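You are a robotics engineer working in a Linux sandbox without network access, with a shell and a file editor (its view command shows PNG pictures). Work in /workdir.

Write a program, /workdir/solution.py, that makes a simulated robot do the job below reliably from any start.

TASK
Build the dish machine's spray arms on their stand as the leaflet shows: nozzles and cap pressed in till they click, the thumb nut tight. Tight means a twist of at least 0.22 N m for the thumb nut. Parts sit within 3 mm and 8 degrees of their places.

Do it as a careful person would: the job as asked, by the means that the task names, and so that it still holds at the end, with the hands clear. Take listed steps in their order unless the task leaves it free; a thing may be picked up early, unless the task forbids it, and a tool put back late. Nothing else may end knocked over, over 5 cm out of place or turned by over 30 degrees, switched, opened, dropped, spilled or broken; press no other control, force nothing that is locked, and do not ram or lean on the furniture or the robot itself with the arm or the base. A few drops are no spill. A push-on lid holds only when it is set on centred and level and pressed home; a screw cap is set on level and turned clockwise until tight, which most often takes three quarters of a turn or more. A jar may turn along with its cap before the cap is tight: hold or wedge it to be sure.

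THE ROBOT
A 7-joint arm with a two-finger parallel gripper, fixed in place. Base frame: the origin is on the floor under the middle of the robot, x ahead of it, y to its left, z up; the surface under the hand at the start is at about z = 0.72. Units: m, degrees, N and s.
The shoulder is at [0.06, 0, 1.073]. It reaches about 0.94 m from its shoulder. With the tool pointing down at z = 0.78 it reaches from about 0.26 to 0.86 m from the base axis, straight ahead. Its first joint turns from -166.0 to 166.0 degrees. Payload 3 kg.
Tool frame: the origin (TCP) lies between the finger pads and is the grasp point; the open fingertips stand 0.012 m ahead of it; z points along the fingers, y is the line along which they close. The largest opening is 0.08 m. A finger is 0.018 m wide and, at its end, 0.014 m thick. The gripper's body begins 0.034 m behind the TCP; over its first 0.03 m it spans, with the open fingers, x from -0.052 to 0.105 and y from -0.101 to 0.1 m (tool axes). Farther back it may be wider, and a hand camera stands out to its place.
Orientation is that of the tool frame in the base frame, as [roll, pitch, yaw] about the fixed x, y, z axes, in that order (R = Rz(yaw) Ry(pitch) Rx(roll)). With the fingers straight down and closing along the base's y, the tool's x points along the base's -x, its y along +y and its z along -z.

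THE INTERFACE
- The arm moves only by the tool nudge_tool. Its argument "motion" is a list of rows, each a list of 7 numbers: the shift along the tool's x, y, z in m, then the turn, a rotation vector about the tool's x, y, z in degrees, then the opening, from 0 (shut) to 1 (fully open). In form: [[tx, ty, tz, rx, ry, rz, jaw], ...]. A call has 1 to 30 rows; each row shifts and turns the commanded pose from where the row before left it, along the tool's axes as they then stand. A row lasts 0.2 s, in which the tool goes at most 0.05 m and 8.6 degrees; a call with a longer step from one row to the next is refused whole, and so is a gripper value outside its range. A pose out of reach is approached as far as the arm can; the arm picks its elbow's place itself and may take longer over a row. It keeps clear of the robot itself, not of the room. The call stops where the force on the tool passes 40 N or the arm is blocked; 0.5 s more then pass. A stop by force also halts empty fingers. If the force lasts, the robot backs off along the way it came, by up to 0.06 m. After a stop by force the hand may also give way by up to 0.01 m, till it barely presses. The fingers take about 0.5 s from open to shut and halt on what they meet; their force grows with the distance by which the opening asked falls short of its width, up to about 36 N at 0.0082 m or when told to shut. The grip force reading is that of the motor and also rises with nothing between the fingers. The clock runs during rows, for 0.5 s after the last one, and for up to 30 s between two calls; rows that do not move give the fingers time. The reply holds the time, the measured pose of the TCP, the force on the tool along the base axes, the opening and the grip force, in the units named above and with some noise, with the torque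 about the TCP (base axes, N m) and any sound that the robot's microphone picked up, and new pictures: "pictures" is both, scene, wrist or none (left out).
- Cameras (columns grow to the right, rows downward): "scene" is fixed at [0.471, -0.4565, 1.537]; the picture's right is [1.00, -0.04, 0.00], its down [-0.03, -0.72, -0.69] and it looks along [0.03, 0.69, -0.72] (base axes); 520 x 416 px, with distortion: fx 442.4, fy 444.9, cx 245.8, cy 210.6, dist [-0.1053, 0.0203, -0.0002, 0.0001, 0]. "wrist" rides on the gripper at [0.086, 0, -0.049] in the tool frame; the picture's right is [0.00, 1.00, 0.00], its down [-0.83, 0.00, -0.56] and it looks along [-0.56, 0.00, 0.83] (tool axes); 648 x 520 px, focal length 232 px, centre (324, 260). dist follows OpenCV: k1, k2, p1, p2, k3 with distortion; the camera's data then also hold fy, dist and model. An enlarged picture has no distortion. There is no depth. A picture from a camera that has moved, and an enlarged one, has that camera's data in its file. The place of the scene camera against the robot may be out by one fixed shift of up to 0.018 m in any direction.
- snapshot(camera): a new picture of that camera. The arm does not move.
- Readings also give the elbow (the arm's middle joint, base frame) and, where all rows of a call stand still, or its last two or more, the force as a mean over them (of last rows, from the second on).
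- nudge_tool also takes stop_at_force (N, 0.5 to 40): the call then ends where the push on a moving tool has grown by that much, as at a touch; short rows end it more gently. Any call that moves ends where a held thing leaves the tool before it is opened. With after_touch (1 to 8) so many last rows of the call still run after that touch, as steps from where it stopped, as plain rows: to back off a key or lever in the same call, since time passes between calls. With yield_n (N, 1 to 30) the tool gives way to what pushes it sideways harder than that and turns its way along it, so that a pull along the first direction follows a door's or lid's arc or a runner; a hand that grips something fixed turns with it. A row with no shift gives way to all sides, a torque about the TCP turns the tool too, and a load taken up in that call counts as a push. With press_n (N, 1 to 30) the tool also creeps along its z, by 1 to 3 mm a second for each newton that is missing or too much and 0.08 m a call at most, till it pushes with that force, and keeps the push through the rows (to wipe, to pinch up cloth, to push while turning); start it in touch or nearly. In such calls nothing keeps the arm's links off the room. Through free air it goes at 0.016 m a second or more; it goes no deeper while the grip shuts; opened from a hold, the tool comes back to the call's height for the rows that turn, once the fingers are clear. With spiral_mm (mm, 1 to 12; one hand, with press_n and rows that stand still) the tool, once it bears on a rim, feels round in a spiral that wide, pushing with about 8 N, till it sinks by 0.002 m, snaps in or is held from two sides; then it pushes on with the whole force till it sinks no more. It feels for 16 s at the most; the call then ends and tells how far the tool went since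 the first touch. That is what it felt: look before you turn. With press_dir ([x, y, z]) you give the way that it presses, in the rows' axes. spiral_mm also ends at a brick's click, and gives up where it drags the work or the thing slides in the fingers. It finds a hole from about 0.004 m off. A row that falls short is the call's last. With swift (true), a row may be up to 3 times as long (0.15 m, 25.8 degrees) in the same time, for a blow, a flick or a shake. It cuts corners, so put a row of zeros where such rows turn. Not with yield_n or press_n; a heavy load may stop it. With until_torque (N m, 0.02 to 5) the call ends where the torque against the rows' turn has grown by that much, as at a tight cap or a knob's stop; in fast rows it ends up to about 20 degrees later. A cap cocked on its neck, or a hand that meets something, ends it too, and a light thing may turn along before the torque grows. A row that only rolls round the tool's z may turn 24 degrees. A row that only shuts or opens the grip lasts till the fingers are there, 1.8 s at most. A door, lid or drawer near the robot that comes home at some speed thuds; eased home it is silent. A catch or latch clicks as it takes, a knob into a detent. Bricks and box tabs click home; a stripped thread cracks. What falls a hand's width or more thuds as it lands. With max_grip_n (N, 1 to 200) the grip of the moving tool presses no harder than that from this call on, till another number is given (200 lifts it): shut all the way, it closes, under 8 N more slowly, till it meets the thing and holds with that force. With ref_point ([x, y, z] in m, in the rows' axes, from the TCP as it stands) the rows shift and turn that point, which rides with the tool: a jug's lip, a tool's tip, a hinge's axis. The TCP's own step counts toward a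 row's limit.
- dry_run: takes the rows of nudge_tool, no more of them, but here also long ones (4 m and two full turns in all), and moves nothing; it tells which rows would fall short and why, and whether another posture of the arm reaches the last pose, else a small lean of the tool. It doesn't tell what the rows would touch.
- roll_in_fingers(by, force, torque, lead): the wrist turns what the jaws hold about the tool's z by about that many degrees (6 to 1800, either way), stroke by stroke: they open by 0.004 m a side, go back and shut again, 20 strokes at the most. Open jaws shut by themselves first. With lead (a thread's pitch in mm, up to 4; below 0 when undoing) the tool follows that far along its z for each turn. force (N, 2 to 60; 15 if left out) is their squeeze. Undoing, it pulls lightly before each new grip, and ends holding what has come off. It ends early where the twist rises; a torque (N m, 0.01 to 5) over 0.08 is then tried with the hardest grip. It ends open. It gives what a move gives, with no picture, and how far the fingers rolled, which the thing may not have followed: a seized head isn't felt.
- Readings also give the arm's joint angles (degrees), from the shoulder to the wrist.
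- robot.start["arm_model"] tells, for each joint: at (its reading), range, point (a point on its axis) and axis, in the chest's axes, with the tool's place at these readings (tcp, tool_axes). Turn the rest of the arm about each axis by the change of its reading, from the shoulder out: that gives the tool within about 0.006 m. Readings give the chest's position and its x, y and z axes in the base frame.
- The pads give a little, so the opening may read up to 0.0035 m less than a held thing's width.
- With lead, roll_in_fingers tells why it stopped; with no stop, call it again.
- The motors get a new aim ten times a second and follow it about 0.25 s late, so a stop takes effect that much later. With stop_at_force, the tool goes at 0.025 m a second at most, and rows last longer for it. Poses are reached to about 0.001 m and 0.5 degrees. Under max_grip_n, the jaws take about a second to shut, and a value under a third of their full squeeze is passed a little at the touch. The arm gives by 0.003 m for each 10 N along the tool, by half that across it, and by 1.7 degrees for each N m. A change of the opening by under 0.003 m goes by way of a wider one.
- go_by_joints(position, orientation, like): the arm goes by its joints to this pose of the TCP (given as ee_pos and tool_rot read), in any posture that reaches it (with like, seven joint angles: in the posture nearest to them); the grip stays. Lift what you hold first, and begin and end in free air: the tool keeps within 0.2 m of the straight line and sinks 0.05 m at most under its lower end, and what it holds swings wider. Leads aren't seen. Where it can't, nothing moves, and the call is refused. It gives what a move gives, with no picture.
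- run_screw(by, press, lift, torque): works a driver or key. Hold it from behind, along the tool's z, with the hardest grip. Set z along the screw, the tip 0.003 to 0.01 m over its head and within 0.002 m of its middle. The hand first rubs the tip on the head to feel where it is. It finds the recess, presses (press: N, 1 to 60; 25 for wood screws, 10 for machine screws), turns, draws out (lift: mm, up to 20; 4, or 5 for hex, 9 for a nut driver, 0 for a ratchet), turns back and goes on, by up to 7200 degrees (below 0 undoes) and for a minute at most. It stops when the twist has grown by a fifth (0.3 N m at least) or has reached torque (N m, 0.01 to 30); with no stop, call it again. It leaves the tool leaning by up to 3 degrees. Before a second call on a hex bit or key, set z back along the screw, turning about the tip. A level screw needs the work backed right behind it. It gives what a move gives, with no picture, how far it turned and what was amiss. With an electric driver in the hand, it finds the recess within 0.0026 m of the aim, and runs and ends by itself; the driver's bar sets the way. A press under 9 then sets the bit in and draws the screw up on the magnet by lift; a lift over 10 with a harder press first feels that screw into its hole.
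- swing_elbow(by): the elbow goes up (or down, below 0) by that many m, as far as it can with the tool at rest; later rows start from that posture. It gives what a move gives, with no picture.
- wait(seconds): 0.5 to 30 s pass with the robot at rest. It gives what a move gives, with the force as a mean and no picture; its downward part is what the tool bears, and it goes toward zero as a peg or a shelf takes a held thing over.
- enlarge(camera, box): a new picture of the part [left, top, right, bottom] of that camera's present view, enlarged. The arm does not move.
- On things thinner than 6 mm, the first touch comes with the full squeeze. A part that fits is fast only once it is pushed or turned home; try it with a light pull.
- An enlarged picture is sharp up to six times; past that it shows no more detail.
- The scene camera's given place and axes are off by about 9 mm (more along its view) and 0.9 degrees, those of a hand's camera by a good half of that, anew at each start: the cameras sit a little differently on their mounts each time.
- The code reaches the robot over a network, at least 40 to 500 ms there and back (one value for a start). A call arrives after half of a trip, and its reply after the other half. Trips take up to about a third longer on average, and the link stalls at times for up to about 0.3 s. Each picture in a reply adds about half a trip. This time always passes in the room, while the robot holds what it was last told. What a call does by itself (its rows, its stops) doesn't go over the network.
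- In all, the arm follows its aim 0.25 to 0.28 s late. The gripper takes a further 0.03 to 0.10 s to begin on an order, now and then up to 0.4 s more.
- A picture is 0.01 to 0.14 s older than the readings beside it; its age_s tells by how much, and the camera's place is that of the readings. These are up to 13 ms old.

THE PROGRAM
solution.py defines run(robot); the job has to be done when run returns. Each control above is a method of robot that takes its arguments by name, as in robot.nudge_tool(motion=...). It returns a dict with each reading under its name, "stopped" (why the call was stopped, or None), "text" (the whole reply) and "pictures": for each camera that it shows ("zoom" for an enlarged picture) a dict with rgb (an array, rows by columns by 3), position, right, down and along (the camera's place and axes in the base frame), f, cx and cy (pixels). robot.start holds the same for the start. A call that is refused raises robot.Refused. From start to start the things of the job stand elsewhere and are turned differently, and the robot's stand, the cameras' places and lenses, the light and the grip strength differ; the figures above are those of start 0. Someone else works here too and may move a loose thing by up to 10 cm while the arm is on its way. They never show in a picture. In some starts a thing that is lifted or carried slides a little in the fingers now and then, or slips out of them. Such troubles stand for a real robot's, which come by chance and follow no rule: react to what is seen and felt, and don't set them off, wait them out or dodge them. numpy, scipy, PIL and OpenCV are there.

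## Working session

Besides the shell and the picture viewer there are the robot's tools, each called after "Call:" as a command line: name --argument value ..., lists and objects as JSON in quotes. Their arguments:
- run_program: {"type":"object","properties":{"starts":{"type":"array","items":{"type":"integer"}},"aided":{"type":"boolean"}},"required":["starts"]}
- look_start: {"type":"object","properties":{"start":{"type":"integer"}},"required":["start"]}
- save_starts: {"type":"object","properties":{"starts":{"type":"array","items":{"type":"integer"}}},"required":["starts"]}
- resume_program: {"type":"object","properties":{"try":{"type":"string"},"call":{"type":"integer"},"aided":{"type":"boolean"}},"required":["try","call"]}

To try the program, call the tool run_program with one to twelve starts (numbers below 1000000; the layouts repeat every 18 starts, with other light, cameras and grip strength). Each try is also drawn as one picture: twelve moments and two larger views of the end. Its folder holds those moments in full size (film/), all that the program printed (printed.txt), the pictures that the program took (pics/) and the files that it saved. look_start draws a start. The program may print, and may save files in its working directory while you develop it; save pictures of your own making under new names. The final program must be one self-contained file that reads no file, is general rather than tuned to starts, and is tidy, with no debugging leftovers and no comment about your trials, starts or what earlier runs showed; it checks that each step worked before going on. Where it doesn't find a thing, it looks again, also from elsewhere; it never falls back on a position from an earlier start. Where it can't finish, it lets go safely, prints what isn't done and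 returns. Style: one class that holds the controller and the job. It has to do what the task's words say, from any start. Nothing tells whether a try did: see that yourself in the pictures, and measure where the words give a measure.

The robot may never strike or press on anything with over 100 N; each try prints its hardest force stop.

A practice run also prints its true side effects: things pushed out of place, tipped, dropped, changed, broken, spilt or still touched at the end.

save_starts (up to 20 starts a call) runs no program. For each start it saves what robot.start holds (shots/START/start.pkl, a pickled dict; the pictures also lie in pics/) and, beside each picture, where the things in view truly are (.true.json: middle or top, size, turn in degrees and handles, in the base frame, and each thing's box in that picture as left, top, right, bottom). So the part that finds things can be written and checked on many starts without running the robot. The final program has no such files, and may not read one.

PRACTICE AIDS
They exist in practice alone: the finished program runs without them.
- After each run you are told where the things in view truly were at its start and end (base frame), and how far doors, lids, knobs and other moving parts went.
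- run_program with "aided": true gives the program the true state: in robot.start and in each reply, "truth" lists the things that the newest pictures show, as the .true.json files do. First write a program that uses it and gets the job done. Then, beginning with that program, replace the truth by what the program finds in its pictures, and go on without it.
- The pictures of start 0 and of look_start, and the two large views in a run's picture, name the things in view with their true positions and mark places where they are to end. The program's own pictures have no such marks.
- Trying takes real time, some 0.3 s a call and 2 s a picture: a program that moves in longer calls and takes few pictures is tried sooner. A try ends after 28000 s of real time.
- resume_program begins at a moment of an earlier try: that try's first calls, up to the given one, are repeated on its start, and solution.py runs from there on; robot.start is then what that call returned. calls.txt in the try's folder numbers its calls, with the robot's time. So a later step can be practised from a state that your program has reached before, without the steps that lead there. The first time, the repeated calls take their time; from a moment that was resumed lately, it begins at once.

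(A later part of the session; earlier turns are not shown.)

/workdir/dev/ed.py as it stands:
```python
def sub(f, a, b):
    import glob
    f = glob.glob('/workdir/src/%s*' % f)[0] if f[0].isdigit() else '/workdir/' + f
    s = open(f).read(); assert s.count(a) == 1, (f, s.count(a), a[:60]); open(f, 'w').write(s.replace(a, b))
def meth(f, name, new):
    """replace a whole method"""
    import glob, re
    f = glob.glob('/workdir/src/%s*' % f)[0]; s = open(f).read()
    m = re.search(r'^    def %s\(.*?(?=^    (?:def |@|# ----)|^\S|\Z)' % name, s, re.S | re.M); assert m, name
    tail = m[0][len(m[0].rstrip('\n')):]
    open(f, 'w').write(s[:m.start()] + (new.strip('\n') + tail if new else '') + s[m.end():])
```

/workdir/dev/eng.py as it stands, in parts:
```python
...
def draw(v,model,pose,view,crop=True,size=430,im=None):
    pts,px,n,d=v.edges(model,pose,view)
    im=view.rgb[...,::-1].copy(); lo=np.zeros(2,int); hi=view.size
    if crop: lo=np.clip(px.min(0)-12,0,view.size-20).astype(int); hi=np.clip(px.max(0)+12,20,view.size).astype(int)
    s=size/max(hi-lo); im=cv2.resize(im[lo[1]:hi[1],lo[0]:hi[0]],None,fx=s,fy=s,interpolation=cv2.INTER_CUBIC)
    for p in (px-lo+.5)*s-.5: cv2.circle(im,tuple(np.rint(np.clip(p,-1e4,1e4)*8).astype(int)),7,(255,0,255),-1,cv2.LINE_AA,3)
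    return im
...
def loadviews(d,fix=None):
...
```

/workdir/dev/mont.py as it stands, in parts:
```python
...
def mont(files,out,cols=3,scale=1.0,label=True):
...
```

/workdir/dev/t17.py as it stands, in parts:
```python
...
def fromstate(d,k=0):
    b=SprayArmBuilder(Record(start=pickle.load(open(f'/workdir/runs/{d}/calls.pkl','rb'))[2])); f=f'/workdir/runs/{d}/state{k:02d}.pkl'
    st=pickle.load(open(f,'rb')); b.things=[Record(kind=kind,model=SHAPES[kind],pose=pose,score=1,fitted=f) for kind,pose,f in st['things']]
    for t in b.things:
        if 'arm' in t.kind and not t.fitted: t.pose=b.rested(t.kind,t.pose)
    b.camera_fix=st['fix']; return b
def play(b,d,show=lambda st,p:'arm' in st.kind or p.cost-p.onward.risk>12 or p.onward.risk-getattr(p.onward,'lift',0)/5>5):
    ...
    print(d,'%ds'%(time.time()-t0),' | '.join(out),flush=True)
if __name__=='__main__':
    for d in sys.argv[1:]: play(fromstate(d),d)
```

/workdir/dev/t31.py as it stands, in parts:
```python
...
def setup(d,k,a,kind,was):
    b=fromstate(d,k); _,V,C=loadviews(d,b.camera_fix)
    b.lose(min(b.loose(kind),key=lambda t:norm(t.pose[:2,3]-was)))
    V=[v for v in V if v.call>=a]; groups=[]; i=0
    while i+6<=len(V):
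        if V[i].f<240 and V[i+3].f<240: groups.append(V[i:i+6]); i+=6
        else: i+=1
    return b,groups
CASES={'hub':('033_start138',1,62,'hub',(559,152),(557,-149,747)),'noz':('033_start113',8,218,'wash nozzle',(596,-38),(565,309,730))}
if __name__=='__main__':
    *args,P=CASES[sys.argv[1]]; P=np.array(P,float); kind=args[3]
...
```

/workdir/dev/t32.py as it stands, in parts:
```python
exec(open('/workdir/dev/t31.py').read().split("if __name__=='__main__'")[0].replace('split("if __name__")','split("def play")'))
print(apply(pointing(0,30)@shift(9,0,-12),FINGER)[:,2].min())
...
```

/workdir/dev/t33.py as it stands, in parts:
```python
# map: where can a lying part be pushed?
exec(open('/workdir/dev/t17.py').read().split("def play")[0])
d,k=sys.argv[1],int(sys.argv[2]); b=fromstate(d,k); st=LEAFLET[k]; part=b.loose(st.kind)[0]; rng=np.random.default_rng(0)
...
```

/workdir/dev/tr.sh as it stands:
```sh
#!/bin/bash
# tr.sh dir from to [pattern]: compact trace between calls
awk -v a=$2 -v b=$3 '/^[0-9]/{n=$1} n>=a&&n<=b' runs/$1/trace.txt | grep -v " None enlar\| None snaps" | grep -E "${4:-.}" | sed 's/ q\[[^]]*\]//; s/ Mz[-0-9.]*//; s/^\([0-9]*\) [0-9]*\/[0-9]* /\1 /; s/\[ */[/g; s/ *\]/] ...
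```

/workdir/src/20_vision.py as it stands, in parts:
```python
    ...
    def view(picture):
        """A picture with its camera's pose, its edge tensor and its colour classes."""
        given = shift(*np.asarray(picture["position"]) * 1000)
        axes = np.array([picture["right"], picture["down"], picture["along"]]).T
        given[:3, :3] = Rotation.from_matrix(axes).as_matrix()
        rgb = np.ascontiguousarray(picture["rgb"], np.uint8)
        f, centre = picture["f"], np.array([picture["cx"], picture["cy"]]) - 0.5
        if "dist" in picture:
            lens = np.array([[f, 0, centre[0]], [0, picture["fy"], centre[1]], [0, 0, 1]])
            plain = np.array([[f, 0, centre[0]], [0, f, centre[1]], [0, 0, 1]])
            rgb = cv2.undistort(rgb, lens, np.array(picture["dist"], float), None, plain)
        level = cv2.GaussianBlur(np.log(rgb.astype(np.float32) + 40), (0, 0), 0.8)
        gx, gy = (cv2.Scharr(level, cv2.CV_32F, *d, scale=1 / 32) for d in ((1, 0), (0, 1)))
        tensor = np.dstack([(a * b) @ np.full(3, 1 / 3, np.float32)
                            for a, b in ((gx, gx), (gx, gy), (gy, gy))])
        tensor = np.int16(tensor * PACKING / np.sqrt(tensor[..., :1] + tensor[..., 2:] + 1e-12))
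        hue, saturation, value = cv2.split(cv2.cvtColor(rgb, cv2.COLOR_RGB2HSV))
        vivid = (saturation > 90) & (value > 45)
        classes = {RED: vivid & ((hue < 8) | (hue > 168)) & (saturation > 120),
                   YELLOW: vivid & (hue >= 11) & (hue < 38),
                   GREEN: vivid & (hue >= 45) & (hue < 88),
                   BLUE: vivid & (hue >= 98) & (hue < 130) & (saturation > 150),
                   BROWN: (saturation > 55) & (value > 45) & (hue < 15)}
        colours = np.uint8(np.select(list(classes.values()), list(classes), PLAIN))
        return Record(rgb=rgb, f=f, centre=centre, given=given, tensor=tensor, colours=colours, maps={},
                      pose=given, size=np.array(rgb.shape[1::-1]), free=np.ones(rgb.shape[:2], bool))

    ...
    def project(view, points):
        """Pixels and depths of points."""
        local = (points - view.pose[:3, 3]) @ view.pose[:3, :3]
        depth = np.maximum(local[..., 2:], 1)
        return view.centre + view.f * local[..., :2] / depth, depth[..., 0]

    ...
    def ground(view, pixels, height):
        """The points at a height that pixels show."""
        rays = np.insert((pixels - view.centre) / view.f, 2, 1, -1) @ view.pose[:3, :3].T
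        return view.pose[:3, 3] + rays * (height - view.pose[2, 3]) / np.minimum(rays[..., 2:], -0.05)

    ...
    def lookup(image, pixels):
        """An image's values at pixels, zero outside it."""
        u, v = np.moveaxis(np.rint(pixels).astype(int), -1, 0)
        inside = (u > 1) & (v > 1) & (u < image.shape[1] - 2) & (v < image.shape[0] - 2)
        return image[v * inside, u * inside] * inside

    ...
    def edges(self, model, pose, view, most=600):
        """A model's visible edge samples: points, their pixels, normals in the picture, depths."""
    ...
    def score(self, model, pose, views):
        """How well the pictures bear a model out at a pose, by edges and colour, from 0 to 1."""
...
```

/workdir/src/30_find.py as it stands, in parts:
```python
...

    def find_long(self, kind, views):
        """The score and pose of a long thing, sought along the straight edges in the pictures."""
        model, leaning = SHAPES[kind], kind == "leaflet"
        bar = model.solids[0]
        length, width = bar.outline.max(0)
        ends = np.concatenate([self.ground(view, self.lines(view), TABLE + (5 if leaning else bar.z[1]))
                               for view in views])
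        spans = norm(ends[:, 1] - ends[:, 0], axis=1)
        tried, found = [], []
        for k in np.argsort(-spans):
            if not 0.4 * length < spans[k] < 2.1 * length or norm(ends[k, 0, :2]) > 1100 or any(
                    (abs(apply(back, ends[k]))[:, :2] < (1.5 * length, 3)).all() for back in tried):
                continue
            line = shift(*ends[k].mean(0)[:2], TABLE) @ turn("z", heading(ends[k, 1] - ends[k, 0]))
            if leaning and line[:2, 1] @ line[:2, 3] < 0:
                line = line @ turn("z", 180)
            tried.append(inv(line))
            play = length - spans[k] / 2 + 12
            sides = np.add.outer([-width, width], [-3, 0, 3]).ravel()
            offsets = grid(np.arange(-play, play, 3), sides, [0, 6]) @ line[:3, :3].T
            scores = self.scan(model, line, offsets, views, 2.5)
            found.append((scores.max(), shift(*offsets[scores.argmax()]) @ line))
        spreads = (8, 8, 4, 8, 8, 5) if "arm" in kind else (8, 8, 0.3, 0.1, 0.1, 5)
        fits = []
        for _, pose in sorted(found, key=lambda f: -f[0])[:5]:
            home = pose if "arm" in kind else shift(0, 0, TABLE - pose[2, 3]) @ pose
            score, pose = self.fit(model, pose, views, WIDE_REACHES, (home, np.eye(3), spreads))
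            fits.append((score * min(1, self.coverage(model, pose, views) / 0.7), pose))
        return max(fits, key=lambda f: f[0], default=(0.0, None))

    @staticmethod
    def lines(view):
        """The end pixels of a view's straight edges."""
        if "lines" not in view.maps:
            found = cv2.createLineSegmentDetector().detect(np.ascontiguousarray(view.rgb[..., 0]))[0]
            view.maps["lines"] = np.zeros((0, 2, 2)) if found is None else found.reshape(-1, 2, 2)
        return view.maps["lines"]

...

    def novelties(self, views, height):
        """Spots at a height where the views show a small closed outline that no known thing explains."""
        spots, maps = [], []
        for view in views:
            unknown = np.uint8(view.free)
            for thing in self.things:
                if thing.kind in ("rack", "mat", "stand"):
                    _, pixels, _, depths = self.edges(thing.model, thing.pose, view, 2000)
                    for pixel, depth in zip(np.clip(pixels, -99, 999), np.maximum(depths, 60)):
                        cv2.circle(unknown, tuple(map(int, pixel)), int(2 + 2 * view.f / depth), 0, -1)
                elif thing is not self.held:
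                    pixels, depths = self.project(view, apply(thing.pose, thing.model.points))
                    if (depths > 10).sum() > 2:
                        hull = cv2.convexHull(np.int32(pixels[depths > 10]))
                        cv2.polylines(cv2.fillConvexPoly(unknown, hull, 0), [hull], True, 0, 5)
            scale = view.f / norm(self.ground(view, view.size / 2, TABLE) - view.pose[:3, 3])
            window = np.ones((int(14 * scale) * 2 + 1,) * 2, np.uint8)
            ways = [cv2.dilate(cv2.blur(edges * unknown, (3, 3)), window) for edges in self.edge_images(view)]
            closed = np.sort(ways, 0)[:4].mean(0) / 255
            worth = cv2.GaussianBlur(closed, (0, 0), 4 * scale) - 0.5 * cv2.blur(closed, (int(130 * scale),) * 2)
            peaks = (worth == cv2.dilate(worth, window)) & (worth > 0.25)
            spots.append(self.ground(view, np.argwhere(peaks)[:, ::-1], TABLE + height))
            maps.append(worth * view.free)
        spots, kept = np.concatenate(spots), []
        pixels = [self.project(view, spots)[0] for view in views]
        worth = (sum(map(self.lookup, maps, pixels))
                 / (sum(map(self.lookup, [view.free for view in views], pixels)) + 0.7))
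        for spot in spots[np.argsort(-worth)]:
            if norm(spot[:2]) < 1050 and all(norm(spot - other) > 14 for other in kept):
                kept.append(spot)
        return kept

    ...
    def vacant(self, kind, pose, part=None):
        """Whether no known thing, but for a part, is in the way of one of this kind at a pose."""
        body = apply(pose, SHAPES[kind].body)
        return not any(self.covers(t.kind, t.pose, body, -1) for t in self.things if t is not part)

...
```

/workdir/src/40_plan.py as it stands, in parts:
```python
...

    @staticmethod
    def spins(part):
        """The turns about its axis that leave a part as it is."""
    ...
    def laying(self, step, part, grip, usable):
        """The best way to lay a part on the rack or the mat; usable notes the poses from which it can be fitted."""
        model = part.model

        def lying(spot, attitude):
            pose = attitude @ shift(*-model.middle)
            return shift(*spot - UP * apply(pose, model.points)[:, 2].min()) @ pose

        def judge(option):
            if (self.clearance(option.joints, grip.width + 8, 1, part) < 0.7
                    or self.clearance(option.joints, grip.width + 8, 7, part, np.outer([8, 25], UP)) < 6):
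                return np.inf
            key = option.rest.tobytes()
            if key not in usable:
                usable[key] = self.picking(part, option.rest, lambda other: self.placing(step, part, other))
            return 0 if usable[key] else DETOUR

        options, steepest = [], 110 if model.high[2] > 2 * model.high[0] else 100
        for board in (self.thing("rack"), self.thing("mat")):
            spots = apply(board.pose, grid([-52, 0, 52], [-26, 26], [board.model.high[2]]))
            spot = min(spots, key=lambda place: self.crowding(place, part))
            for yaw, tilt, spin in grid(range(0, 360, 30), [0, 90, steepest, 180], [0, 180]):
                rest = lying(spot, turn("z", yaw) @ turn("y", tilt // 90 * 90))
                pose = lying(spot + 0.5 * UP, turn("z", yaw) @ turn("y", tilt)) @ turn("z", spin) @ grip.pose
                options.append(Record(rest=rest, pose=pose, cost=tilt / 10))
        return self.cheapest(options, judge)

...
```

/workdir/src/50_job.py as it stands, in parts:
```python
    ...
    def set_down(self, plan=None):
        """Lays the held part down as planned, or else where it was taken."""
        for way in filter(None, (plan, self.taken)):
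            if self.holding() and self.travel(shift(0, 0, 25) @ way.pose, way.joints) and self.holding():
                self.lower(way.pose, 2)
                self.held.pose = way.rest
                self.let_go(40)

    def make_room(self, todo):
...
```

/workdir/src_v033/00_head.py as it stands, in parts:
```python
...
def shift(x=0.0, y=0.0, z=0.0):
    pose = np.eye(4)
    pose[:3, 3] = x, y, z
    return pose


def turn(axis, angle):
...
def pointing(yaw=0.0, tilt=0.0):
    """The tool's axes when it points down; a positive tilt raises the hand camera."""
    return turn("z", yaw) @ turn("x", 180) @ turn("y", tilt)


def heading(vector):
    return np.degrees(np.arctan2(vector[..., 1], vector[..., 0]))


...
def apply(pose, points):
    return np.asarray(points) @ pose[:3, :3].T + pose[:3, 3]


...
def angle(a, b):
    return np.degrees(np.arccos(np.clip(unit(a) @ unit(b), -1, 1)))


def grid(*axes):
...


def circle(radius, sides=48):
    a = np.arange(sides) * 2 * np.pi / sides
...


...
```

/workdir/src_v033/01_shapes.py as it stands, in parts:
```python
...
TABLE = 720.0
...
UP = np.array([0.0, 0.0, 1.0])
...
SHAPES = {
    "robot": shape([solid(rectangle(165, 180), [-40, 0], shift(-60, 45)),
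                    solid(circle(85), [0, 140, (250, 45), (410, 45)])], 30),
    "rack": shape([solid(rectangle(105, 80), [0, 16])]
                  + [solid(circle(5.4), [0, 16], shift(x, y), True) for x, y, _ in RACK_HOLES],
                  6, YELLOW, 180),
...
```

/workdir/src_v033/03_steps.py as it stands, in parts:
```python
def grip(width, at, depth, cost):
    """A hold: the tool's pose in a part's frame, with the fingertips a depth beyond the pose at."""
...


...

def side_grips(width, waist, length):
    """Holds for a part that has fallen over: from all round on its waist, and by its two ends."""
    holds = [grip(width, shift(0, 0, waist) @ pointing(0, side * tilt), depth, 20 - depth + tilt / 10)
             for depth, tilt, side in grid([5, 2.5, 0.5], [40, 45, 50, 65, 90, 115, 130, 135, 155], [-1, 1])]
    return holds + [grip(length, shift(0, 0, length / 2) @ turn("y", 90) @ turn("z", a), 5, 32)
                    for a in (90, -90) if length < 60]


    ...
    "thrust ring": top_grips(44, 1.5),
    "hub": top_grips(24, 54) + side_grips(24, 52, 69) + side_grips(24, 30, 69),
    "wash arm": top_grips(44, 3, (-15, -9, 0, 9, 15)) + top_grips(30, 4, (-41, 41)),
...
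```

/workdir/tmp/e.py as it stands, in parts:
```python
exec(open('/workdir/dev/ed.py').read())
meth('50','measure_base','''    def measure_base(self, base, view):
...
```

```bash
cd /workdir; for d in runs/035*; do echo "== $d"; awk '/^[0-9]/{n=$1} /# STEP/{s=$3} /DROP/{printf "s%s@%s ", s, n} /DRAG/{printf "DRAG%s ", ($NF=="NONE"?"-none":"")} /SET DOWN/{printf "sd "} END{print ""}' $d/trace.txt; done; bash dev/tr.sh 035_start111 52 140 "#" | grep -v "refit search" | cut -c1-130 | head -30; echo; bash dev/tr.sh 035_start112 52 200 "#" | grep -v "refit search" | cut -c1-130 | head -36; echo; bash dev/tr.sh 035_start121 52 250 "#" | grep -v "refit search" | cut -c1-130 | head -20; grep -h "# LOSE" runs/02[6-9]*/trace.txt runs/03[0-3]*/trace.txt | awk '{print $3,$4}' | sed 's/\[.*//' | sort | uniq -c
```

```text
== runs/035_start107
s3@142 s5@194 s6@223 sd s7@301 sd sd sd s10@573 sd s11@629 DRAG-none DRAG DRAG-none DRAG-none DRAG 
== runs/035_start109
DRAG s5@154 sd s7@213 DRAG sd s9@302 sd sd s11@392 s12@433 DRAG-none DRAG-none DRAG-none DRAG-none DRAG-none 
== runs/035_start110
s2@83 s3@134 s5@209 sd s8@290 s12@391 s13@432 DRAG-none DRAG-none DRAG-none DRAG-none DRAG-none 
== runs/035_start111
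DRAG DRAG-none DRAG-none DRAG-none DRAG-none DRAG-none 
== runs/035_start112
s0@52 sd sd sd sd sd sd sd sd sd 
== runs/035_start121
s0@43 s1@83 DRAG DRAG-none DRAG-none DRAG-none DRAG-none 
 # add thrust ring 0.66 [356.6 750.8 725.] tilt 0
 # plan thrust ring 5.7s cost 17.8 grip 2.5 risk 14.7 open 14 tilt 10 lift 69.1 [357. 749.4 734.9]
 # refit examine thrust ring 0.81 at [356.4 750.8 725.] d [0. -0.1 -0.] [-0. -0. 0.9] tilt 0
 # plan thrust ring 6.2s cost 17.4 grip 2.5 risk 14.7 open 14 tilt 10 lift 69.1 [356.7 749.4 734.9]
 # held thrust ring 0.76 d [-0. -0.1 0.3] [0. 0. 0.]
 # refit measure_base stand 0.78 at [466.4 468.3 787.2] d [-0.2 0.4 0.1] [0. 0. -0.] tilt 0
 # aim [467.6 467.2 749.6] lift 69.4
 # insert thrust ring OK False [-0.3 0.3 68.8] [-0.1 0.1 0.3]
 # refit seated thrust ring 0.81 at [466.6 468.2 739.5] d [0.2 -0.1 -0.2] [0.1 0.2 0.1] tilt 0
 # STEP 1 hub call 76
 # plan hub 0.2s cost 2.5 grip 0.0 risk 1.8 open 14 tilt 19 lift 9.0 [268.5 562.7 789.9]
 # refit examine hub 0.70 at [260.9 569.5 760.] d [-0. 0. -0.] [-0. 0. -0.] tilt 18
 # plan hub 0.2s cost 2.2 grip 0.0 risk 1.8 open 14 tilt 18 lift 9.0 [267.8 562.5 789.9]
 # TRAVEL FAILED [429.8 427.2 950.7]
 # LOSE hub [429.4 427.7 884.7]
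 # add hub 0.62 [238.3 526.1 743.] tilt 90
 # plan hub 0.0s NONE
 # DRAG hub [238.3 526.1 743.] NONE
 # LOSE hub [272. 533.7 743.]
 # add hub 0.65 [238. 526.8 740.7] tilt 95
 # plan hub 0.0s NONE
 # DRAG hub [238. 526.8 740.7] NONE
 # LOSE hub [271.5 534.1 743.7]
 # add hub 0.61 [237.9 526.8 743.] tilt 90
 # plan hub 0.0s NONE
 # DRAG hub [237.9 526.8 743.] NONE
 # LOSE hub [271.6 534.2 743.]
 # add hub 0.65 [237.8 526.5 740.7] tilt 95
 # plan hub 0.0s NONE
 # DRAG hub [237.8 526.5 740.7] NONE

 # DROP thrust ring [-18.2 5.4 193.9]
 # TRAVEL FAILED [449.3 464. 898.2]
 # LOSE thrust ring [440.8 481. 901.1]
 # add thrust ring 0.74 [417.7 511.4 740.] tilt 0
 # plan thrust ring 8.6s cost 14.9 grip 0.0 risk 14.3 open 14 tilt 0 lift 71.5 [417.7 511.4 748.5]
 # refit examine thrust ring 0.83 at [417.7 511.3 740.] d [-0. 0.1 -0.] [-0. 0. 2.1] tilt 0
 # plan thrust ring 8.6s cost 14.5 grip 0.0 risk 14.3 open 14 tilt 0 lift 71.5 [417.7 511.3 748.5]
 # held thrust ring 0.76 d [-0.6 -0.3 0.] [-0.1 0.2 0.]
 # refit measure_base stand 0.72 at [449.5 464.2 787.4] d [0.2 0.2 0.] [0. 0. 0.] tilt 0
 # aim [449.2 463.5 748.6] lift 71.3
 # insert thrust ring OK False [-0.2 0. 71.] [0.6 -0.6 0.1]
 # refit seated thrust ring 0.85 at [449.4 464.2 740.4] d [-0.1 -0. 0.5] [-0.3 -0. 0.] tilt 0
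 # STEP 1 hub call 83
 # plan hub 0.5s cost 2.7 grip 0.0 risk 1.8 open 14 tilt 0 lift 9.0 [314.8 711.5 794.]
 # refit examine hub 0.68 at [315. 711.9 762.5] d [-0.1 0.1 0.] [-0. 0. 0.2] tilt 0
 # plan hub 0.2s cost 2.0 grip 0.0 risk 1.8 open 14 tilt 0 lift 9.0 [315. 711.9 794.]
 # LOSE hub [315.5 711.4 752.7]
 # TRAVEL FAILED [289.2 696.3 990.5]
 # add hub 0.60 [366.4 764.4 740.] tilt 97
 # plan hub 1.4s cost 31.9 grip 28.0 risk 0.2 open 9 tilt 38 lift -1 [363. 756.6 746.]
 # refit examine hub 0.69 at [366.4 765.4 739.3] d [-0.3 -0.2 0.] [-0.3 -0.7 -0.] tilt 98
 # plan hub 0.5s cost 28.3 grip 26.5 risk 0.2 open 14 tilt 23 lift -1 [364. 759.1 746.3]
 # refit examine hub 0.66 at [366.5 765.1 739.1] d [0.1 0.1 -0.1] [0.1 -0.2 -0.] tilt 98
 # plan hub 0.4s cost 26.9 grip 26.5 risk 0.1 open 14 tilt 22 lift -1 [364. 758.9 746.3]
 # SET DOWN True
 # plan hub 0.1s cost 23.5 grip 21.5 risk 0.6 open 14 tilt 25 lift 0 [230.1 674.4 757.3]
 # refit examine hub 0.62 at [233.5 677.1 746.1] d [-0.3 -0.5 0.2] [-1.1 0.1 0.] tilt 102
 # plan hub 0.4s cost 24.5 grip 24.0 risk 0.0 open 14 tilt 12 lift -1 [242.8 693.2 749.6]
 # refit examine hub 0.63 at [234.1 677.9 746.1] d [-0.1 -0.3 0.1] [-0.5 0.2 -0.] tilt 101
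 # plan hub 0.7s cost 24.2 grip 24.0 risk 0.0 open 14 tilt 11 lift -1 [243.3 693.9 749.4]
 # SET DOWN True
 # plan hub 0.1s cost 22.9 grip 21.5 risk 0.6 open 14 tilt 25 lift 0 [230.1 674.4 757.3]
 # refit examine hub 0.65 at [232.7 679.1 746.2] d [-0.1 -0.2 0.1] [-0.3 0.2 -0.] tilt 101
 # plan hub 0.6s cost 24.5 grip 24.0 risk 0.0 open 14 tilt 11 lift -1 [242. 695.1 749.4]
 # refit examine hub 0.62 at [232.6 678.5 746.] d [-0.3 -0.7 0.1] [-0.9 0.3 -0.2] tilt 102
 # plan hub 0.5s cost 24.2 grip 24.0 risk 0.0 open 14 tilt 12 lift -1 [231. 675.9 754.]

 # add thrust ring 0.58 [540.3 -48.8 734.7] tilt 29
 # plan thrust ring 5.4s cost 15.2 grip 0.0 risk 14.3 open 14 tilt 29 lift 71.5 [544.4 -48.8 742.2]
 # refit examine thrust ring 0.76 at [540.8 -48.7 734.4] d [0.1 -0. -0.] [0.9 -0.1 1.9] tilt 27
 # plan thrust ring 6.4s cost 14.5 grip 0.0 risk 14.3 open 14 tilt 27 lift 71.5 [544.7 -48.7 741.9]
 # held thrust ring 0.74 d [-0.5 -0.2 0.3] [0.2 -0.4 0.]
 # refit measure_base stand 0.78 at [478.3 -89.9 787.4] d [0.8 0.2 0.2] [0. 0. 0.] tilt 0
 # aim [477.1 -90.4 748.9] lift 71.1
 # insert thrust ring OK False [-0.3 0.1 71.] [-0.2 -0.2 -0.5]
 # refit seated thrust ring 0.78 at [477.8 -89.8 739.1] d [-0.4 0.1 -0.6] [-0.2 -0.5 -0.3] tilt 0
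 # STEP 1 hub call 73
 # plan hub 0.3s cost 2.6 grip 0.0 risk 1.8 open 14 tilt 0 lift 9.0 [476.9 286. 794.]
 # refit examine hub 0.67 at [477.5 286.8 762.5] d [0.1 0.1 0.] [0. 0. -0.2] tilt 0
 # plan hub 0.2s cost 2.0 grip 0.0 risk 1.8 open 14 tilt 0 lift 9.0 [477.5 286.8 794.]
 # DROP hub [105.3 -19.2 214.2]
 # TRAVEL FAILED [478. -34.9 950.6]
 # LOSE hub [498.1 15.2 867.8]
 # add hub 0.47 [441.7 -617.5 756.8] tilt 167
 # plan hub 1.0s cost 28.9 grip 26.5 risk 0.4 open 14 tilt 57 lift -1 [446.3 -614.7 765.1]
 # refit examine hub 0.41 at [470. -646.8 743.9] d [0. 0.6 -0.] [-0. -0. -0.1] tilt 104
 # DRAG hub [470. -646.8 744.] cost -18.1 tilt 0 [6.9 -39.4 0.]
      2 cap 
      1 collar 
      2 corner nozzle
      6 hub 
      2 rinse arm
     22 rinse nozzle
      2 thumb nut
      8 wash nozzle
```

```bash
cd /workdir && cat > dev/t30.py <<'E'
# crops of views around a point: dir:state:from:x,y,z:R ... -> tmp/a.png (4 views each)
exec(open('/workdir/dev/t17.py').read().split("if __name__")[0])
out=[]
for arg in sys.argv[1:]:
    d,k,a,P,R=arg.split(':'); k,a,P,R=int(k),int(a),np.array(eval(P),float),float(R)
    fix=pickle.load(open(f'runs/{d}/state{k:02d}.pkl','rb'))['fix']
    b,V,C=loadviews(d,fix); ims=[]; eyes=[]
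    for v in V:
        if a<=v.call:
            px,dep=b.project(v,P[None]); px=px[0]; r=R*v.f/dep[0]
            if dep[0]>0 and (px>r*.6).all() and (px<v.size-r*.6).all() and v.f/dep[0]>1.0 and all(norm(v.pose[:3,3]-e)>60 for e in eyes):
                im=cv2.getRectSubPix(v.rgb[...,::-1].copy(),(int(2*r),int(2*r)),tuple(map(float,px))); im=cv2.resize(im,(260,260),interpolation=cv2.INTER_CUBIC)
                cv2.putText(im,'%s %d %.1f'%(d[4:],v.call,v.f/dep[0]),(3,15),0,.5,(0,255,255)); ims.append(im); eyes.append(v.pose[:3,3])
    out+=(ims+[np.zeros((260,260,3),np.uint8)]*4)[:4]; del V,C
mont(out,'tmp/a.png',4)
E
python3 dev/t30.py 035_start121:1:83:520,60,779:65 035_start109:12:433:329,471,790:130 035_start107:11:629:609,456,756:60 035_start110:13:432:300,423,740:70
bash dev/tr.sh 035_start121 84 400 "add|DRAG" | cut -c1-130 | head -12; bash dev/tr.sh 035_start109 0 520 "DRAG|add rinse arm|NONE" | cut -c1-130 | head -12;  bash dev/tr.sh 035_start107 629 900 "add|DRAG|plan|exam" | cut -c1-130 | head -14; bash dev/tr.sh 035_start107 300 540 "add|DRAG|plan|exam|SET|LOSE|insert|STEP" | cut -c1-130 | head -24
```

```text
 # add hub 0.47 [441.7 -617.5 756.8] tilt 167
 # DRAG hub [470. -646.8 744.] cost -18.1 tilt 0 [6.9 -39.4 0.]
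 # add hub 0.46 [502.7 -490.8 766.6] tilt 20
 # DRAG hub [502.6 -483.7 744.3] NONE
 # add hub 0.44 [-992.1 -60.7 754.5] tilt 180
 # DRAG hub [-992.1 -60.7 754.5] NONE
 # add hub 0.48 [-1040.2 -80.7 754.5] tilt 180
 # DRAG hub [-1040.2 -80.7 754.5] NONE
 # add hub 0.51 [-1065.5 -57.8 754.5] tilt 180
 # DRAG hub [-1065.5 -57.8 754.5] NONE
 # add rinse arm 1.00 [91.3 538.4 736.2] tilt 0
 # DRAG wash nozzle [620.3 232.5 729.5] cost -18.3 tilt 0 [-6.9 -39.4 0.]
 # plan wash nozzle 7.0s NONE
 # DRAG wash nozzle [480.9 238.4 732.] cost -13.6 tilt 15 [-30.6 -25.7 0.]
 # add rinse arm 1.00 [-345.9 1076.5 734.1] tilt 1
 # plan rinse arm 0.7s NONE
 # DRAG rinse arm [-346.1 1076.7 734.1] NONE
 # add spacer 0.54 [536.5 239.7 743.2] tilt 36
 # plan spacer 1.2s cost 9.8 grip 2.5 risk 4.7 open 14 tilt 30 lift 19.6 [538. 246.2 753.8]
 # refit examine spacer 0.36 at [565.9 232.1 753.8] d [-0.2 0.3 -0.] [0. -0. 0.5] tilt 90
 # DRAG spacer [565.9 232.1 753.8] NONE
 # add spacer 0.58 [525.6 240.1 743.3] tilt 36
 # plan spacer 0.4s cost 8.3 grip 2.5 risk 4.7 open 14 tilt 30 lift 19.6 [527. 246.5 753.9]
 # refit examine spacer 0.19 at [551.9 252. 739.7] d [0. 0. 0.] [0. -0. 0.] tilt 83
 # DRAG spacer [551.9 252. 739.7] cost -10.5 tilt 0 [-37.6 -13.7 0.]
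 # add spacer 0.80 [522.7 -917. 735.4] tilt 17
 # plan spacer 0.7s NONE
 # DRAG spacer [522.7 -917. 735.4] NONE
 # add spacer 0.53 [532.5 239.4 743.3] tilt 36
 # plan spacer 0.4s cost 8.7 grip 2.5 risk 4.7 open 14 tilt 30 lift 19.6 [534. 245.8 753.8]
 # refit examine spacer 0.08 at [564. 243.7 752.8] d [0. 0. 0.] [-0. 0. 0.] tilt 90
 # LOSE wash nozzle [644.4 149.4 827.9]
 # add wash nozzle 0.56 [625.2 142.8 747.] tilt 180
 # plan wash nozzle 42.7s cost 33.5 grip 30.5 risk 0.0 open 14 tilt 50 lift -1 [632.5 142.7 751.1]
 # refit examine wash nozzle 0.81 at [625.4 143.1 747.] d [-0. 0.1 -0.] [-0. -0. -2.8] tilt 180
 # plan wash nozzle 2.6s cost 31.0 grip 30.5 risk 0.3 open 14 tilt 50 lift -1 [632.6 144. 751.1]
 # SET DOWN True
 # LOSE wash nozzle [546.6 366.8 768.8]
 # add wash nozzle 0.58 [753.9 -19.7 729.5] tilt 90
 # plan wash nozzle 1.6s cost 31.2 grip 28.5 risk 0.0 open 14 tilt 15 lift -1 [754. -16.1 740.6]
 # refit examine wash nozzle 0.66 at [753.9 -19.5 729.5] d [0.2 -0. 0.] [0. -0. 1.] tilt 90
 # plan wash nozzle 2.4s cost 28.7 grip 26.5 risk 0.0 open 14 tilt 25 lift -1 [753.2 -20. 735.8]
 # refit examine wash nozzle 0.74 at [753.9 -20. 729.5] d [-0.2 -0.1 0.] [0. -0. 0.] tilt 90
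 # plan wash nozzle 1.3s cost 27.5 grip 26.5 risk 0.3 open 14 tilt 25 lift -1 [753.2 -20.5 735.8]
 # SET DOWN True
 # plan wash nozzle 0.6s cost 24.8 grip 22.0 risk 1.0 open 14 tilt 45 lift 4.1 [553. 368.5 744.2]
 # refit examine wash nozzle 0.73 at [559.1 360.9 737.5] d [-0. 0.1 0.] [0. 0. 0.1] tilt 90
 # plan wash nozzle 0.5s cost 23.2 grip 21.5 risk 0.9 open 14 tilt 50 lift 3.7 [553.7 368.4 743.6]
412 735.7 insert<put p[616.1 -68. 804.5] r[180. 40.1 -54.9] F[0.1 0.6 -1.] w17.5
413 736.5 go_by insert<put p[615.7 -68.2 799.] r[179.9 40.2 -54.9] F[0. 0.2 0.1] w17.5
414 739.2 press<insert p[616. -68.2 790.1] r[179.9 40.3 -54.8] F[-4.2 0.8 6.4] w17.5
 # insert wash nozzle OK False [-0. -0.1 2.9] [-4.2 0.8 6.4]
 # STEP 8 wash nozzle call 424
 # add wash nozzle 0.64 [655.9 400.8 737.5] tilt 90
 # plan wash nozzle 1.5s cost 32.4 grip 32.0 risk 0.0 open 14 tilt 0 lift -1 [655.9 400.8 744.5]
```

View /workdir/tmp/a.png

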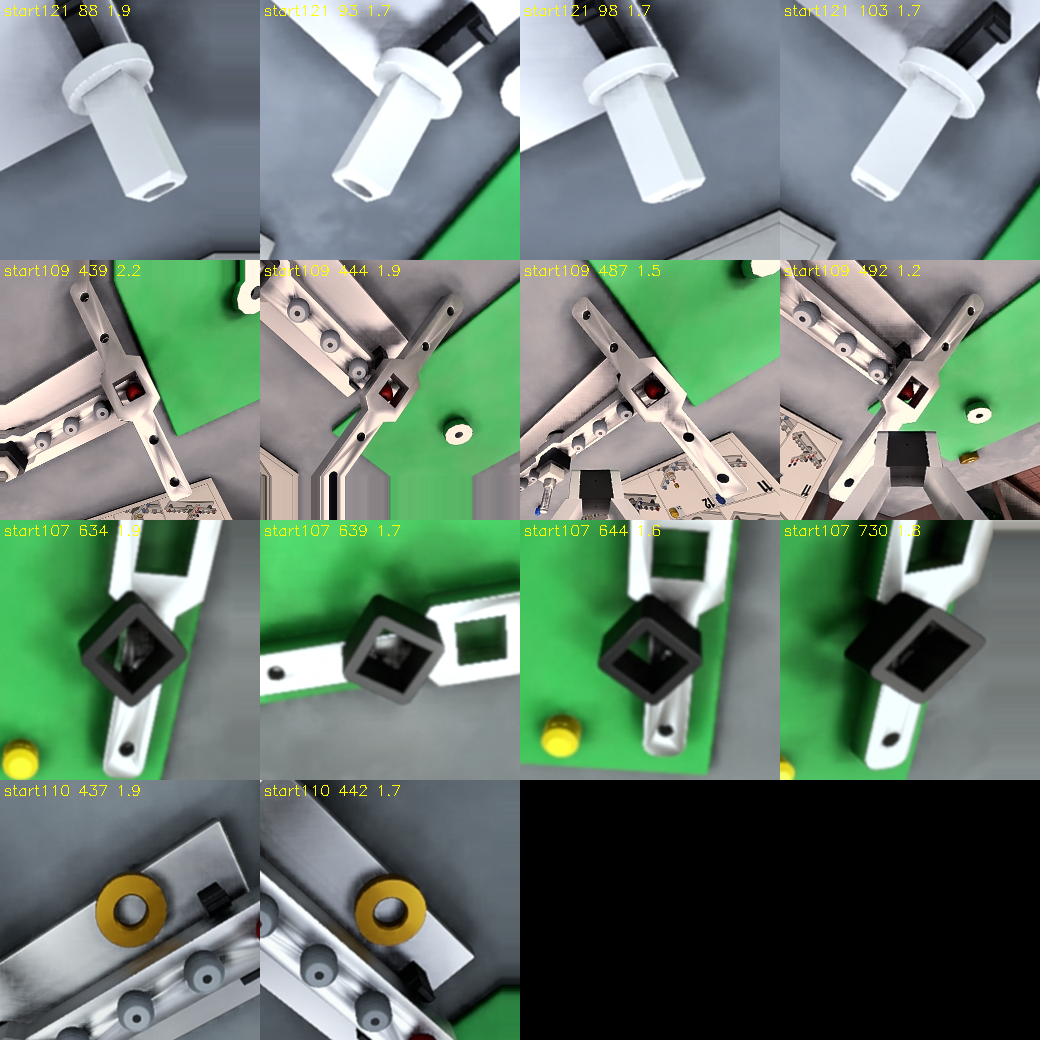

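```bash
cd /workdir && python3 - <<'E'
exec(open('dev/ed.py').read())
# hub grips
sub('03','def side_grips(width, waist, length):','def side_grips(width, waist, length, spin=0):') if 'def side_grips' in open('src/03_steps.py').read() else sub('02','def side_grips(width, waist, length):','def side_grips(width, waist, length, spin=0):')
f='03' if 'def side_grips' in open('src/03_steps.py').read() else '02'
sub(f,'pointing(0, side * tilt)','pointing(spin, side * tilt)')
sub('03','''side_grips(24, 52, 69) + side_grips(24, 30, 69),''','''side_grips(24, 52, 69) + side_grips(24, 30, 69) + side_grips(33, 52, 69, 45),''')
sub('40','''        options, steepest = [], 110 if model.high[2] > 2 * model.high[0] else 100
''','''        side, steepest = 100 if part.kind == "hub" else 90, 110 if model.high[2] > 2 * model.high[0] else 100
        options, cornerwise = [], turn("z", -45 * (abs(grip.pose[0, 1]) > 0.5))
''')
sub('40','''            for yaw, tilt, spin in grid(range(0, 360, 30), [0, 90, steepest, 180], [0, 180]):
                rest = lying(spot, turn("z", yaw) @ turn("y", tilt // 90 * 90))
                pose = lying(spot + 0.5 * UP, turn("z", yaw) @ turn("y", tilt)) @ turn("z", spin) @ grip.pose
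                options.append(Record(rest=rest, pose=pose, cost=tilt / 10))
''','''            for yaw, tilt, spin in grid(range(0, 360, 30), [0, side, steepest, 180], [0, 180]):
                held, rest = (lying(spot, turn("z", yaw) @ turn("y", a) @ cornerwise)
                              for a in (tilt, side if tilt % 180 else tilt))
                pose = shift(0, 0, 0.5) @ held @ turn("z", spin) @ grip.pose
                options.append(Record(rest=rest, pose=pose, cost=tilt / 10))
''')
sub('50','''                self.held.pose = way.rest
''','''                self.held.pose = way.rest
                self.mishaps.append(way.pose)
''')
# finding anywhere
sub('30','''    def find_long(self, kind, views):
        """The score and pose of a long thing, sought along the straight edges in the pictures."""''','''    def find_long(self, kind, views, rises=(0,)):
        """The score and pose of a long thing, sought along straight edges whose ends are raised by so much."""''')
sub('30','''        ends = np.concatenate([self.ground(view, self.lines(view), TABLE + (5 if leaning else bar.z[1]))
                               for view in views])
        spans = norm(ends[:, 1] - ends[:, 0], axis=1)
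        tried, found = [], []
        for k in np.argsort(-spans):
            if not 0.4 * length < spans[k] < 2.1 * length or norm(ends[k, 0, :2]) > 1100 or any(
                    (abs(apply(back, ends[k]))[:, :2] < (1.5 * length, 3)).all() for back in tried):
                continue
            line = shift(*ends[k].mean(0)[:2], TABLE) @ turn("z", heading(ends[k, 1] - ends[k, 0]))
''','''        top = 5 if leaning else bar.z[1]
        ends = np.concatenate([self.ground(view, self.lines(view), TABLE + top + rise[:, None]) - top * UP
                               for view, rise in product(views, grid(rises, rises))])
        spans = norm(ends[:, 1] - ends[:, 0], axis=1)
        untried = (0.4 * length < spans) & (spans < 2.1 * length) & self.on_table(ends.mean(1))
        found = []
        while untried.any():
            k = np.argmax(spans * untried)
            along = ends[k, 1] - ends[k, 0]
            line = shift(*ends[k].mean(0)) @ turn("z", heading(along)) @ turn("y", angle(along, UP) - 90)
''')
sub('30','''            tried.append(inv(line))
''','''            untried[untried] = (abs(apply(inv(line), ends[untried])) > (1.5 * length, 3, 3)).any((1, 2))
''')
sub('30','''    def find_long(self''','''    def on_table(self, points):
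        """Which of the points lie over the part of the table that the work takes up."""
        return norm((points[:, None] - self.lookouts)[..., :2], axis=2).min(1) < 400

    def find_long(self''')
sub('30','''        for spot in spots[np.argsort(-worth)]:
            if norm(spot[:2]) < 1050 and all(norm(spot - other) > 14 for other in kept):''','''        spots = spots[np.argsort(-worth)]
        for spot in spots[self.on_table(spots)]:
            if all(norm(spot - other) > 14 for other in kept):''')
E
grep -n "def angle" -A3 src/00_head.py; grep -n "def apply" -A3 src/00_head.py
sed -i "s/    b.camera_fix=st\['fix'\]; return b/    b.camera_fix=st['fix']; b.lookouts=st['lookouts']; return b/" dev/t17.py
python3 - <<'E'
s=open('/workdir/dev/t31.py').read()
s=s.replace("(565,309,730))}","""(565,309,730)),
 'horn':('035_start121',1,83,'hub',(478,287),(520,60,779)),'arm':('035_start109',12,433,'rinse arm',(91,538),(329,471,790)),
 'spacer':('035_start107',11,629,'spacer',(535,587),(609,456,756)),'collar':('035_start110',13,432,'collar',(136,445),(300,423,740)),
 'hub45':('035_start111',1,85,'hub',(261,570),(238,527,740)),'hubloop':('035_start112',1,90,'hub',(315,712),(366,765,739)),
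 'arm2':('033_start112',12,300,'rinse arm',(175,622),(0,0,0))}""")
open('/workdir/dev/t31.py','w').write(s)
E
cat > dev/cases.py <<'E'
exec(open('/workdir/dev/t31.py').read().split("if __name__=='__main__'")[0].replace('split("if __name__")','split("def play")'))
E
cat > dev/t34.py <<'E'
exec(open('/workdir/dev/cases.py').read())
*args,P=CASES[sys.argv[1]]; kind=args[3]; b,groups=setup(*args)
for g in groups[:int(sys.argv[2])]:
    for rises in ((0,),range(0,73,12)):
        t0=time.time(); s,p=b.find_long(kind,[g[0],g[3]],rises)
        print(g[0].call,'%.0fs %.2f'%(time.time()-t0,s),p is not None and (apply(p,SHAPES[kind].middle),round(angle(p[:3,2],UP)),b.vacant(kind,p),['%.2f'%b.score(SHAPES[kind],p,[v]) for v in (g[0],g[3])]),end=' | ',flush=True)
    print()
E
python3 dev/t34.py arm2 2 > tmp/o1.txt 2>&1 & python3 dev/t34.py arm 8; wait; cat tmp/o1.txt
```

```text
68:def angle(a, b):
69-    return np.degrees(np.arccos(np.clip(unit(a) @ unit(b), -1, 1)))
70-
71-
60:def apply(pose, points):
61-    return np.asarray(points) @ pose[:3, :3].T + pose[:3, 3]
62-
63-
437 2s 0.34 (array([1055.54,  -59.44,  736.45]), 3, True, ['0.34', '0.00']) | 437 94s 0.75 (array([329.33, 471.3 , 789.96]), 32, True, ['0.74', '0.76']) | 
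447 1s 0.32 (array([533.98, 291.73, 734.23]), 14, False, ['0.30', '0.33']) | 447 100s 0.64 (array([591.28, 483.65, 776.82]), 43, True, ['0.00', '0.64']) | 
457 1s 0.36 (array([447.88, 383.43, 727.94]), 5, False, ['0.29', '0.41']) | 457 78s 0.55 (array([646.94, 578.98, 696.03]), 46, True, ['0.55', '0.00']) | 
467 1s 0.31 (array([374.25, 386.58, 728.  ]), 17, False, ['0.31', '0.00']) | 467 85s 0.42 (array([449.76, 359.88, 746.55]), 33, False, ['0.42', '0.00']) | 
477 1s 0.41 (array([534.7 , 575.01, 734.86]), 14, True, ['0.00', '0.41']) | 477 61s 0.67 (array([ 482.37, -140.82,  823.41]), 36, True, ['0.67', '0.00']) | 
487 1s 0.38 (array([990.12, -88.48, 728.72]), 6, True, ['0.38', '0.00']) | 487 90s 0.69 (array([-155.13,  909.88,  751.98]), 13, True, ['0.00', '0.69']) | 
495 1s 0.29 (array([317.34, 495.5 , 733.89]), 4, True, ['0.29', '0.29']) | 
Still running in the background as job /tmp/bash_jobs.1000/50551be7d687 (pid 21498).
```

```bash
cd /workdir && kill -- -$(cat /tmp/bash_jobs.1000/50551be7d687/pid); cat tmp/o1.txt; python3 - <<'E'
exec(open('dev/ed.py').read())
sub('30','''            unknown = np.uint8(view.free)
            for thing in self.things:
                if thing.kind in ("rack", "mat", "stand"):
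                    _, pixels, _, depths = self.edges(thing.model, thing.pose, view, 2000)
                    for pixel, depth in zip(np.clip(pixels, -99, 999), np.maximum(depths, 60)):
                        cv2.circle(unknown, tuple(map(int, pixel)), int(2 + 2 * view.f / depth), 0, -1)
                elif thing is not self.held:
                    pixels, depths = self.project(view, apply(thing.pose, thing.model.points))
                    if (depths > 10).sum() > 2:
                        hull = cv2.convexHull(np.int32(pixels[depths > 10]))
                        cv2.polylines(cv2.fillConvexPoly(unknown, hull, 0), [hull], True, 0, 5)
''','''            unknown = self.unexplained(view)
''')
sub('30','''    def novelties(self''','''    def unexplained(self, view):
        """The mask of a view less the known things; of those that may bear parts, only the edges."""
        mask = np.uint8(view.free)
        for thing in self.things:
            if thing.kind in ("rack", "mat", "stand"):
                _, pixels, _, depths = self.edges(thing.model, thing.pose, view, 2000)
                for pixel, depth in zip(np.clip(pixels, -99, 999), np.maximum(depths, 60)):
                    cv2.circle(mask, tuple(map(int, pixel)), int(2 + 2 * view.f / depth), 0, -1)
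            elif thing is not self.held:
                pixels, depths = self.project(view, apply(thing.pose, thing.model.points))
                if (depths > 10).sum() > 2:
                    hull = cv2.convexHull(np.int32(pixels[depths > 10]))
                    cv2.polylines(cv2.fillConvexPoly(mask, hull, 0), [hull], True, 0, 5)
        return mask

    def novelties(self''')
meth('30','lines','''
    def lines(self, view):
        """The end pixels of the straight edges in a view that no known thing explains."""
        found = cv2.createLineSegmentDetector().detect(np.ascontiguousarray(view.rgb[..., 0]))[0]
        ends = np.zeros((0, 2, 2)) if found is None else found.reshape(-1, 2, 2)
        return ends[self.lookup(self.unexplained(view), np.linspace(ends[:, 0], ends[:, 1], 9)).mean(0) > 0.3]
''')
sub('30','''    @staticmethod
    def lines(''','''    def lines(''')
sub('30','''        ends = np.concatenate([self.ground(view, self.lines(view), TABLE + top + rise[:, None]) - top * UP
                               for view, rise in product(views, grid(rises, rises))])
''','''        heights = TABLE + top + grid(rises, rises)[:, None, :, None]
        ends = np.vstack([self.ground(view, self.lines(view), heights).reshape(-1, 2, 3) for view in views]) - top * UP
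''')
sub('20',' colours=colours, maps={},',' colours=colours,')
E
grep -n "\.maps" src/*.py; timeout 500 python3 dev/t34.py arm 8
```

```text
303 1s 0.69 (array([174.74, 620.57, 735.72]), 6, True, ['0.63', '0.76']) | 303 73s 0.69 (array([174.74, 620.57, 735.72]), 6, True, ['0.63', '0.76']) | 
src/10_motion.py:24:        self.things, self.mishaps, self.maps = [], [], []
src/20_vision.py:222:        entry = next((e for e in self.maps if e.tensor is view.tensor and e.radius == radius), None)
src/20_vision.py:227:        self.maps = [entry] + [e for e in self.maps if e is not entry][:11]
src/20_vision.py:228:        return entry.maps
437 1s 0.35 (array([ 41.84, 934.66, 731.57]), 4, True, ['0.00', '0.35']) | 437 32s 0.75 (array([329.33, 471.3 , 789.96]), 32, True, ['0.74', '0.76']) | 
447 1s 0.32 (array([1176.35,  -94.94,  733.07]), 4, True, ['0.32', '0.00']) | 447 43s 0.74 (array([106.29, 951.36, 721.17]), 28, True, ['0.00', '0.74']) | 
457 1s 0.26 (array([ 889.64, -115.65,  728.46]), 6, True, ['0.26', '0.00']) | 457 30s 0.75 (array([329.35, 470.77, 790.2 ]), 33, True, ['0.00', '0.75']) | 
467 1s 0.30 (array([599.22, 516.09, 727.73]), 4, True, ['0.30', '0.00']) | 467 43s 0.72 (array([327.98, 387.96, 684.35]), 56, True, ['0.72', '0.00']) | 
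477 1s 0.32 (array([509.64, 567.24, 727.93]), 9, True, ['0.00', '0.32']) | 477 36s 0.74 (array([ 452.35, -188.51,  782.82]), 36, True, ['0.74', '0.00']) | 
487 1s 0.38 (array([990.12, -88.48, 728.72]), 6, True, ['0.38', '0.00']) | 487 22s 0.69 (array([-155.13,  909.88,  751.98]), 13, True, ['0.00', '0.69']) | 
495 0s 0.34 (array([ 41.52, 879.84, 735.07]), 22, True, ['0.35', '0.34']) | 495 20s 0.69 (array([-146.66,  885.39,  755.68]), 14, True, ['0.71', '0.66']) | 
503 1s 0.29 (array([489.17, 475.4 , 727.67]), 5, True, ['0.29', '0.00']) | 503 41s 0.78 (array([330.78, 390.14, 685.8 ]), 56, True, ['0.78', '0.00']) | 
```

```bash
cd /workdir && cat > dev/t35.py <<'E'
exec(open('/workdir/dev/cases.py').read())
*args,P=CASES['arm']; kind=args[3]; b,groups=setup(*args); ims=[]
for g in [groups[i] for i in (1,3,4,6)]:
    s,p=b.find_long(kind,[g[0],g[3]],range(0,73,12))
    ims+=[draw(b,SHAPES[kind],p,v,size=300) for v in (g[0],g[3])]; print([len(b.edges(SHAPES[kind],p,v)[0]) for v in (g[0],g[3])])
mont(ims,'tmp/a.png',4)
E
timeout 500 python3 dev/t35.py
```

```text
[343, 341]
[228, 339]
[347, 352]
[342, 342]
```

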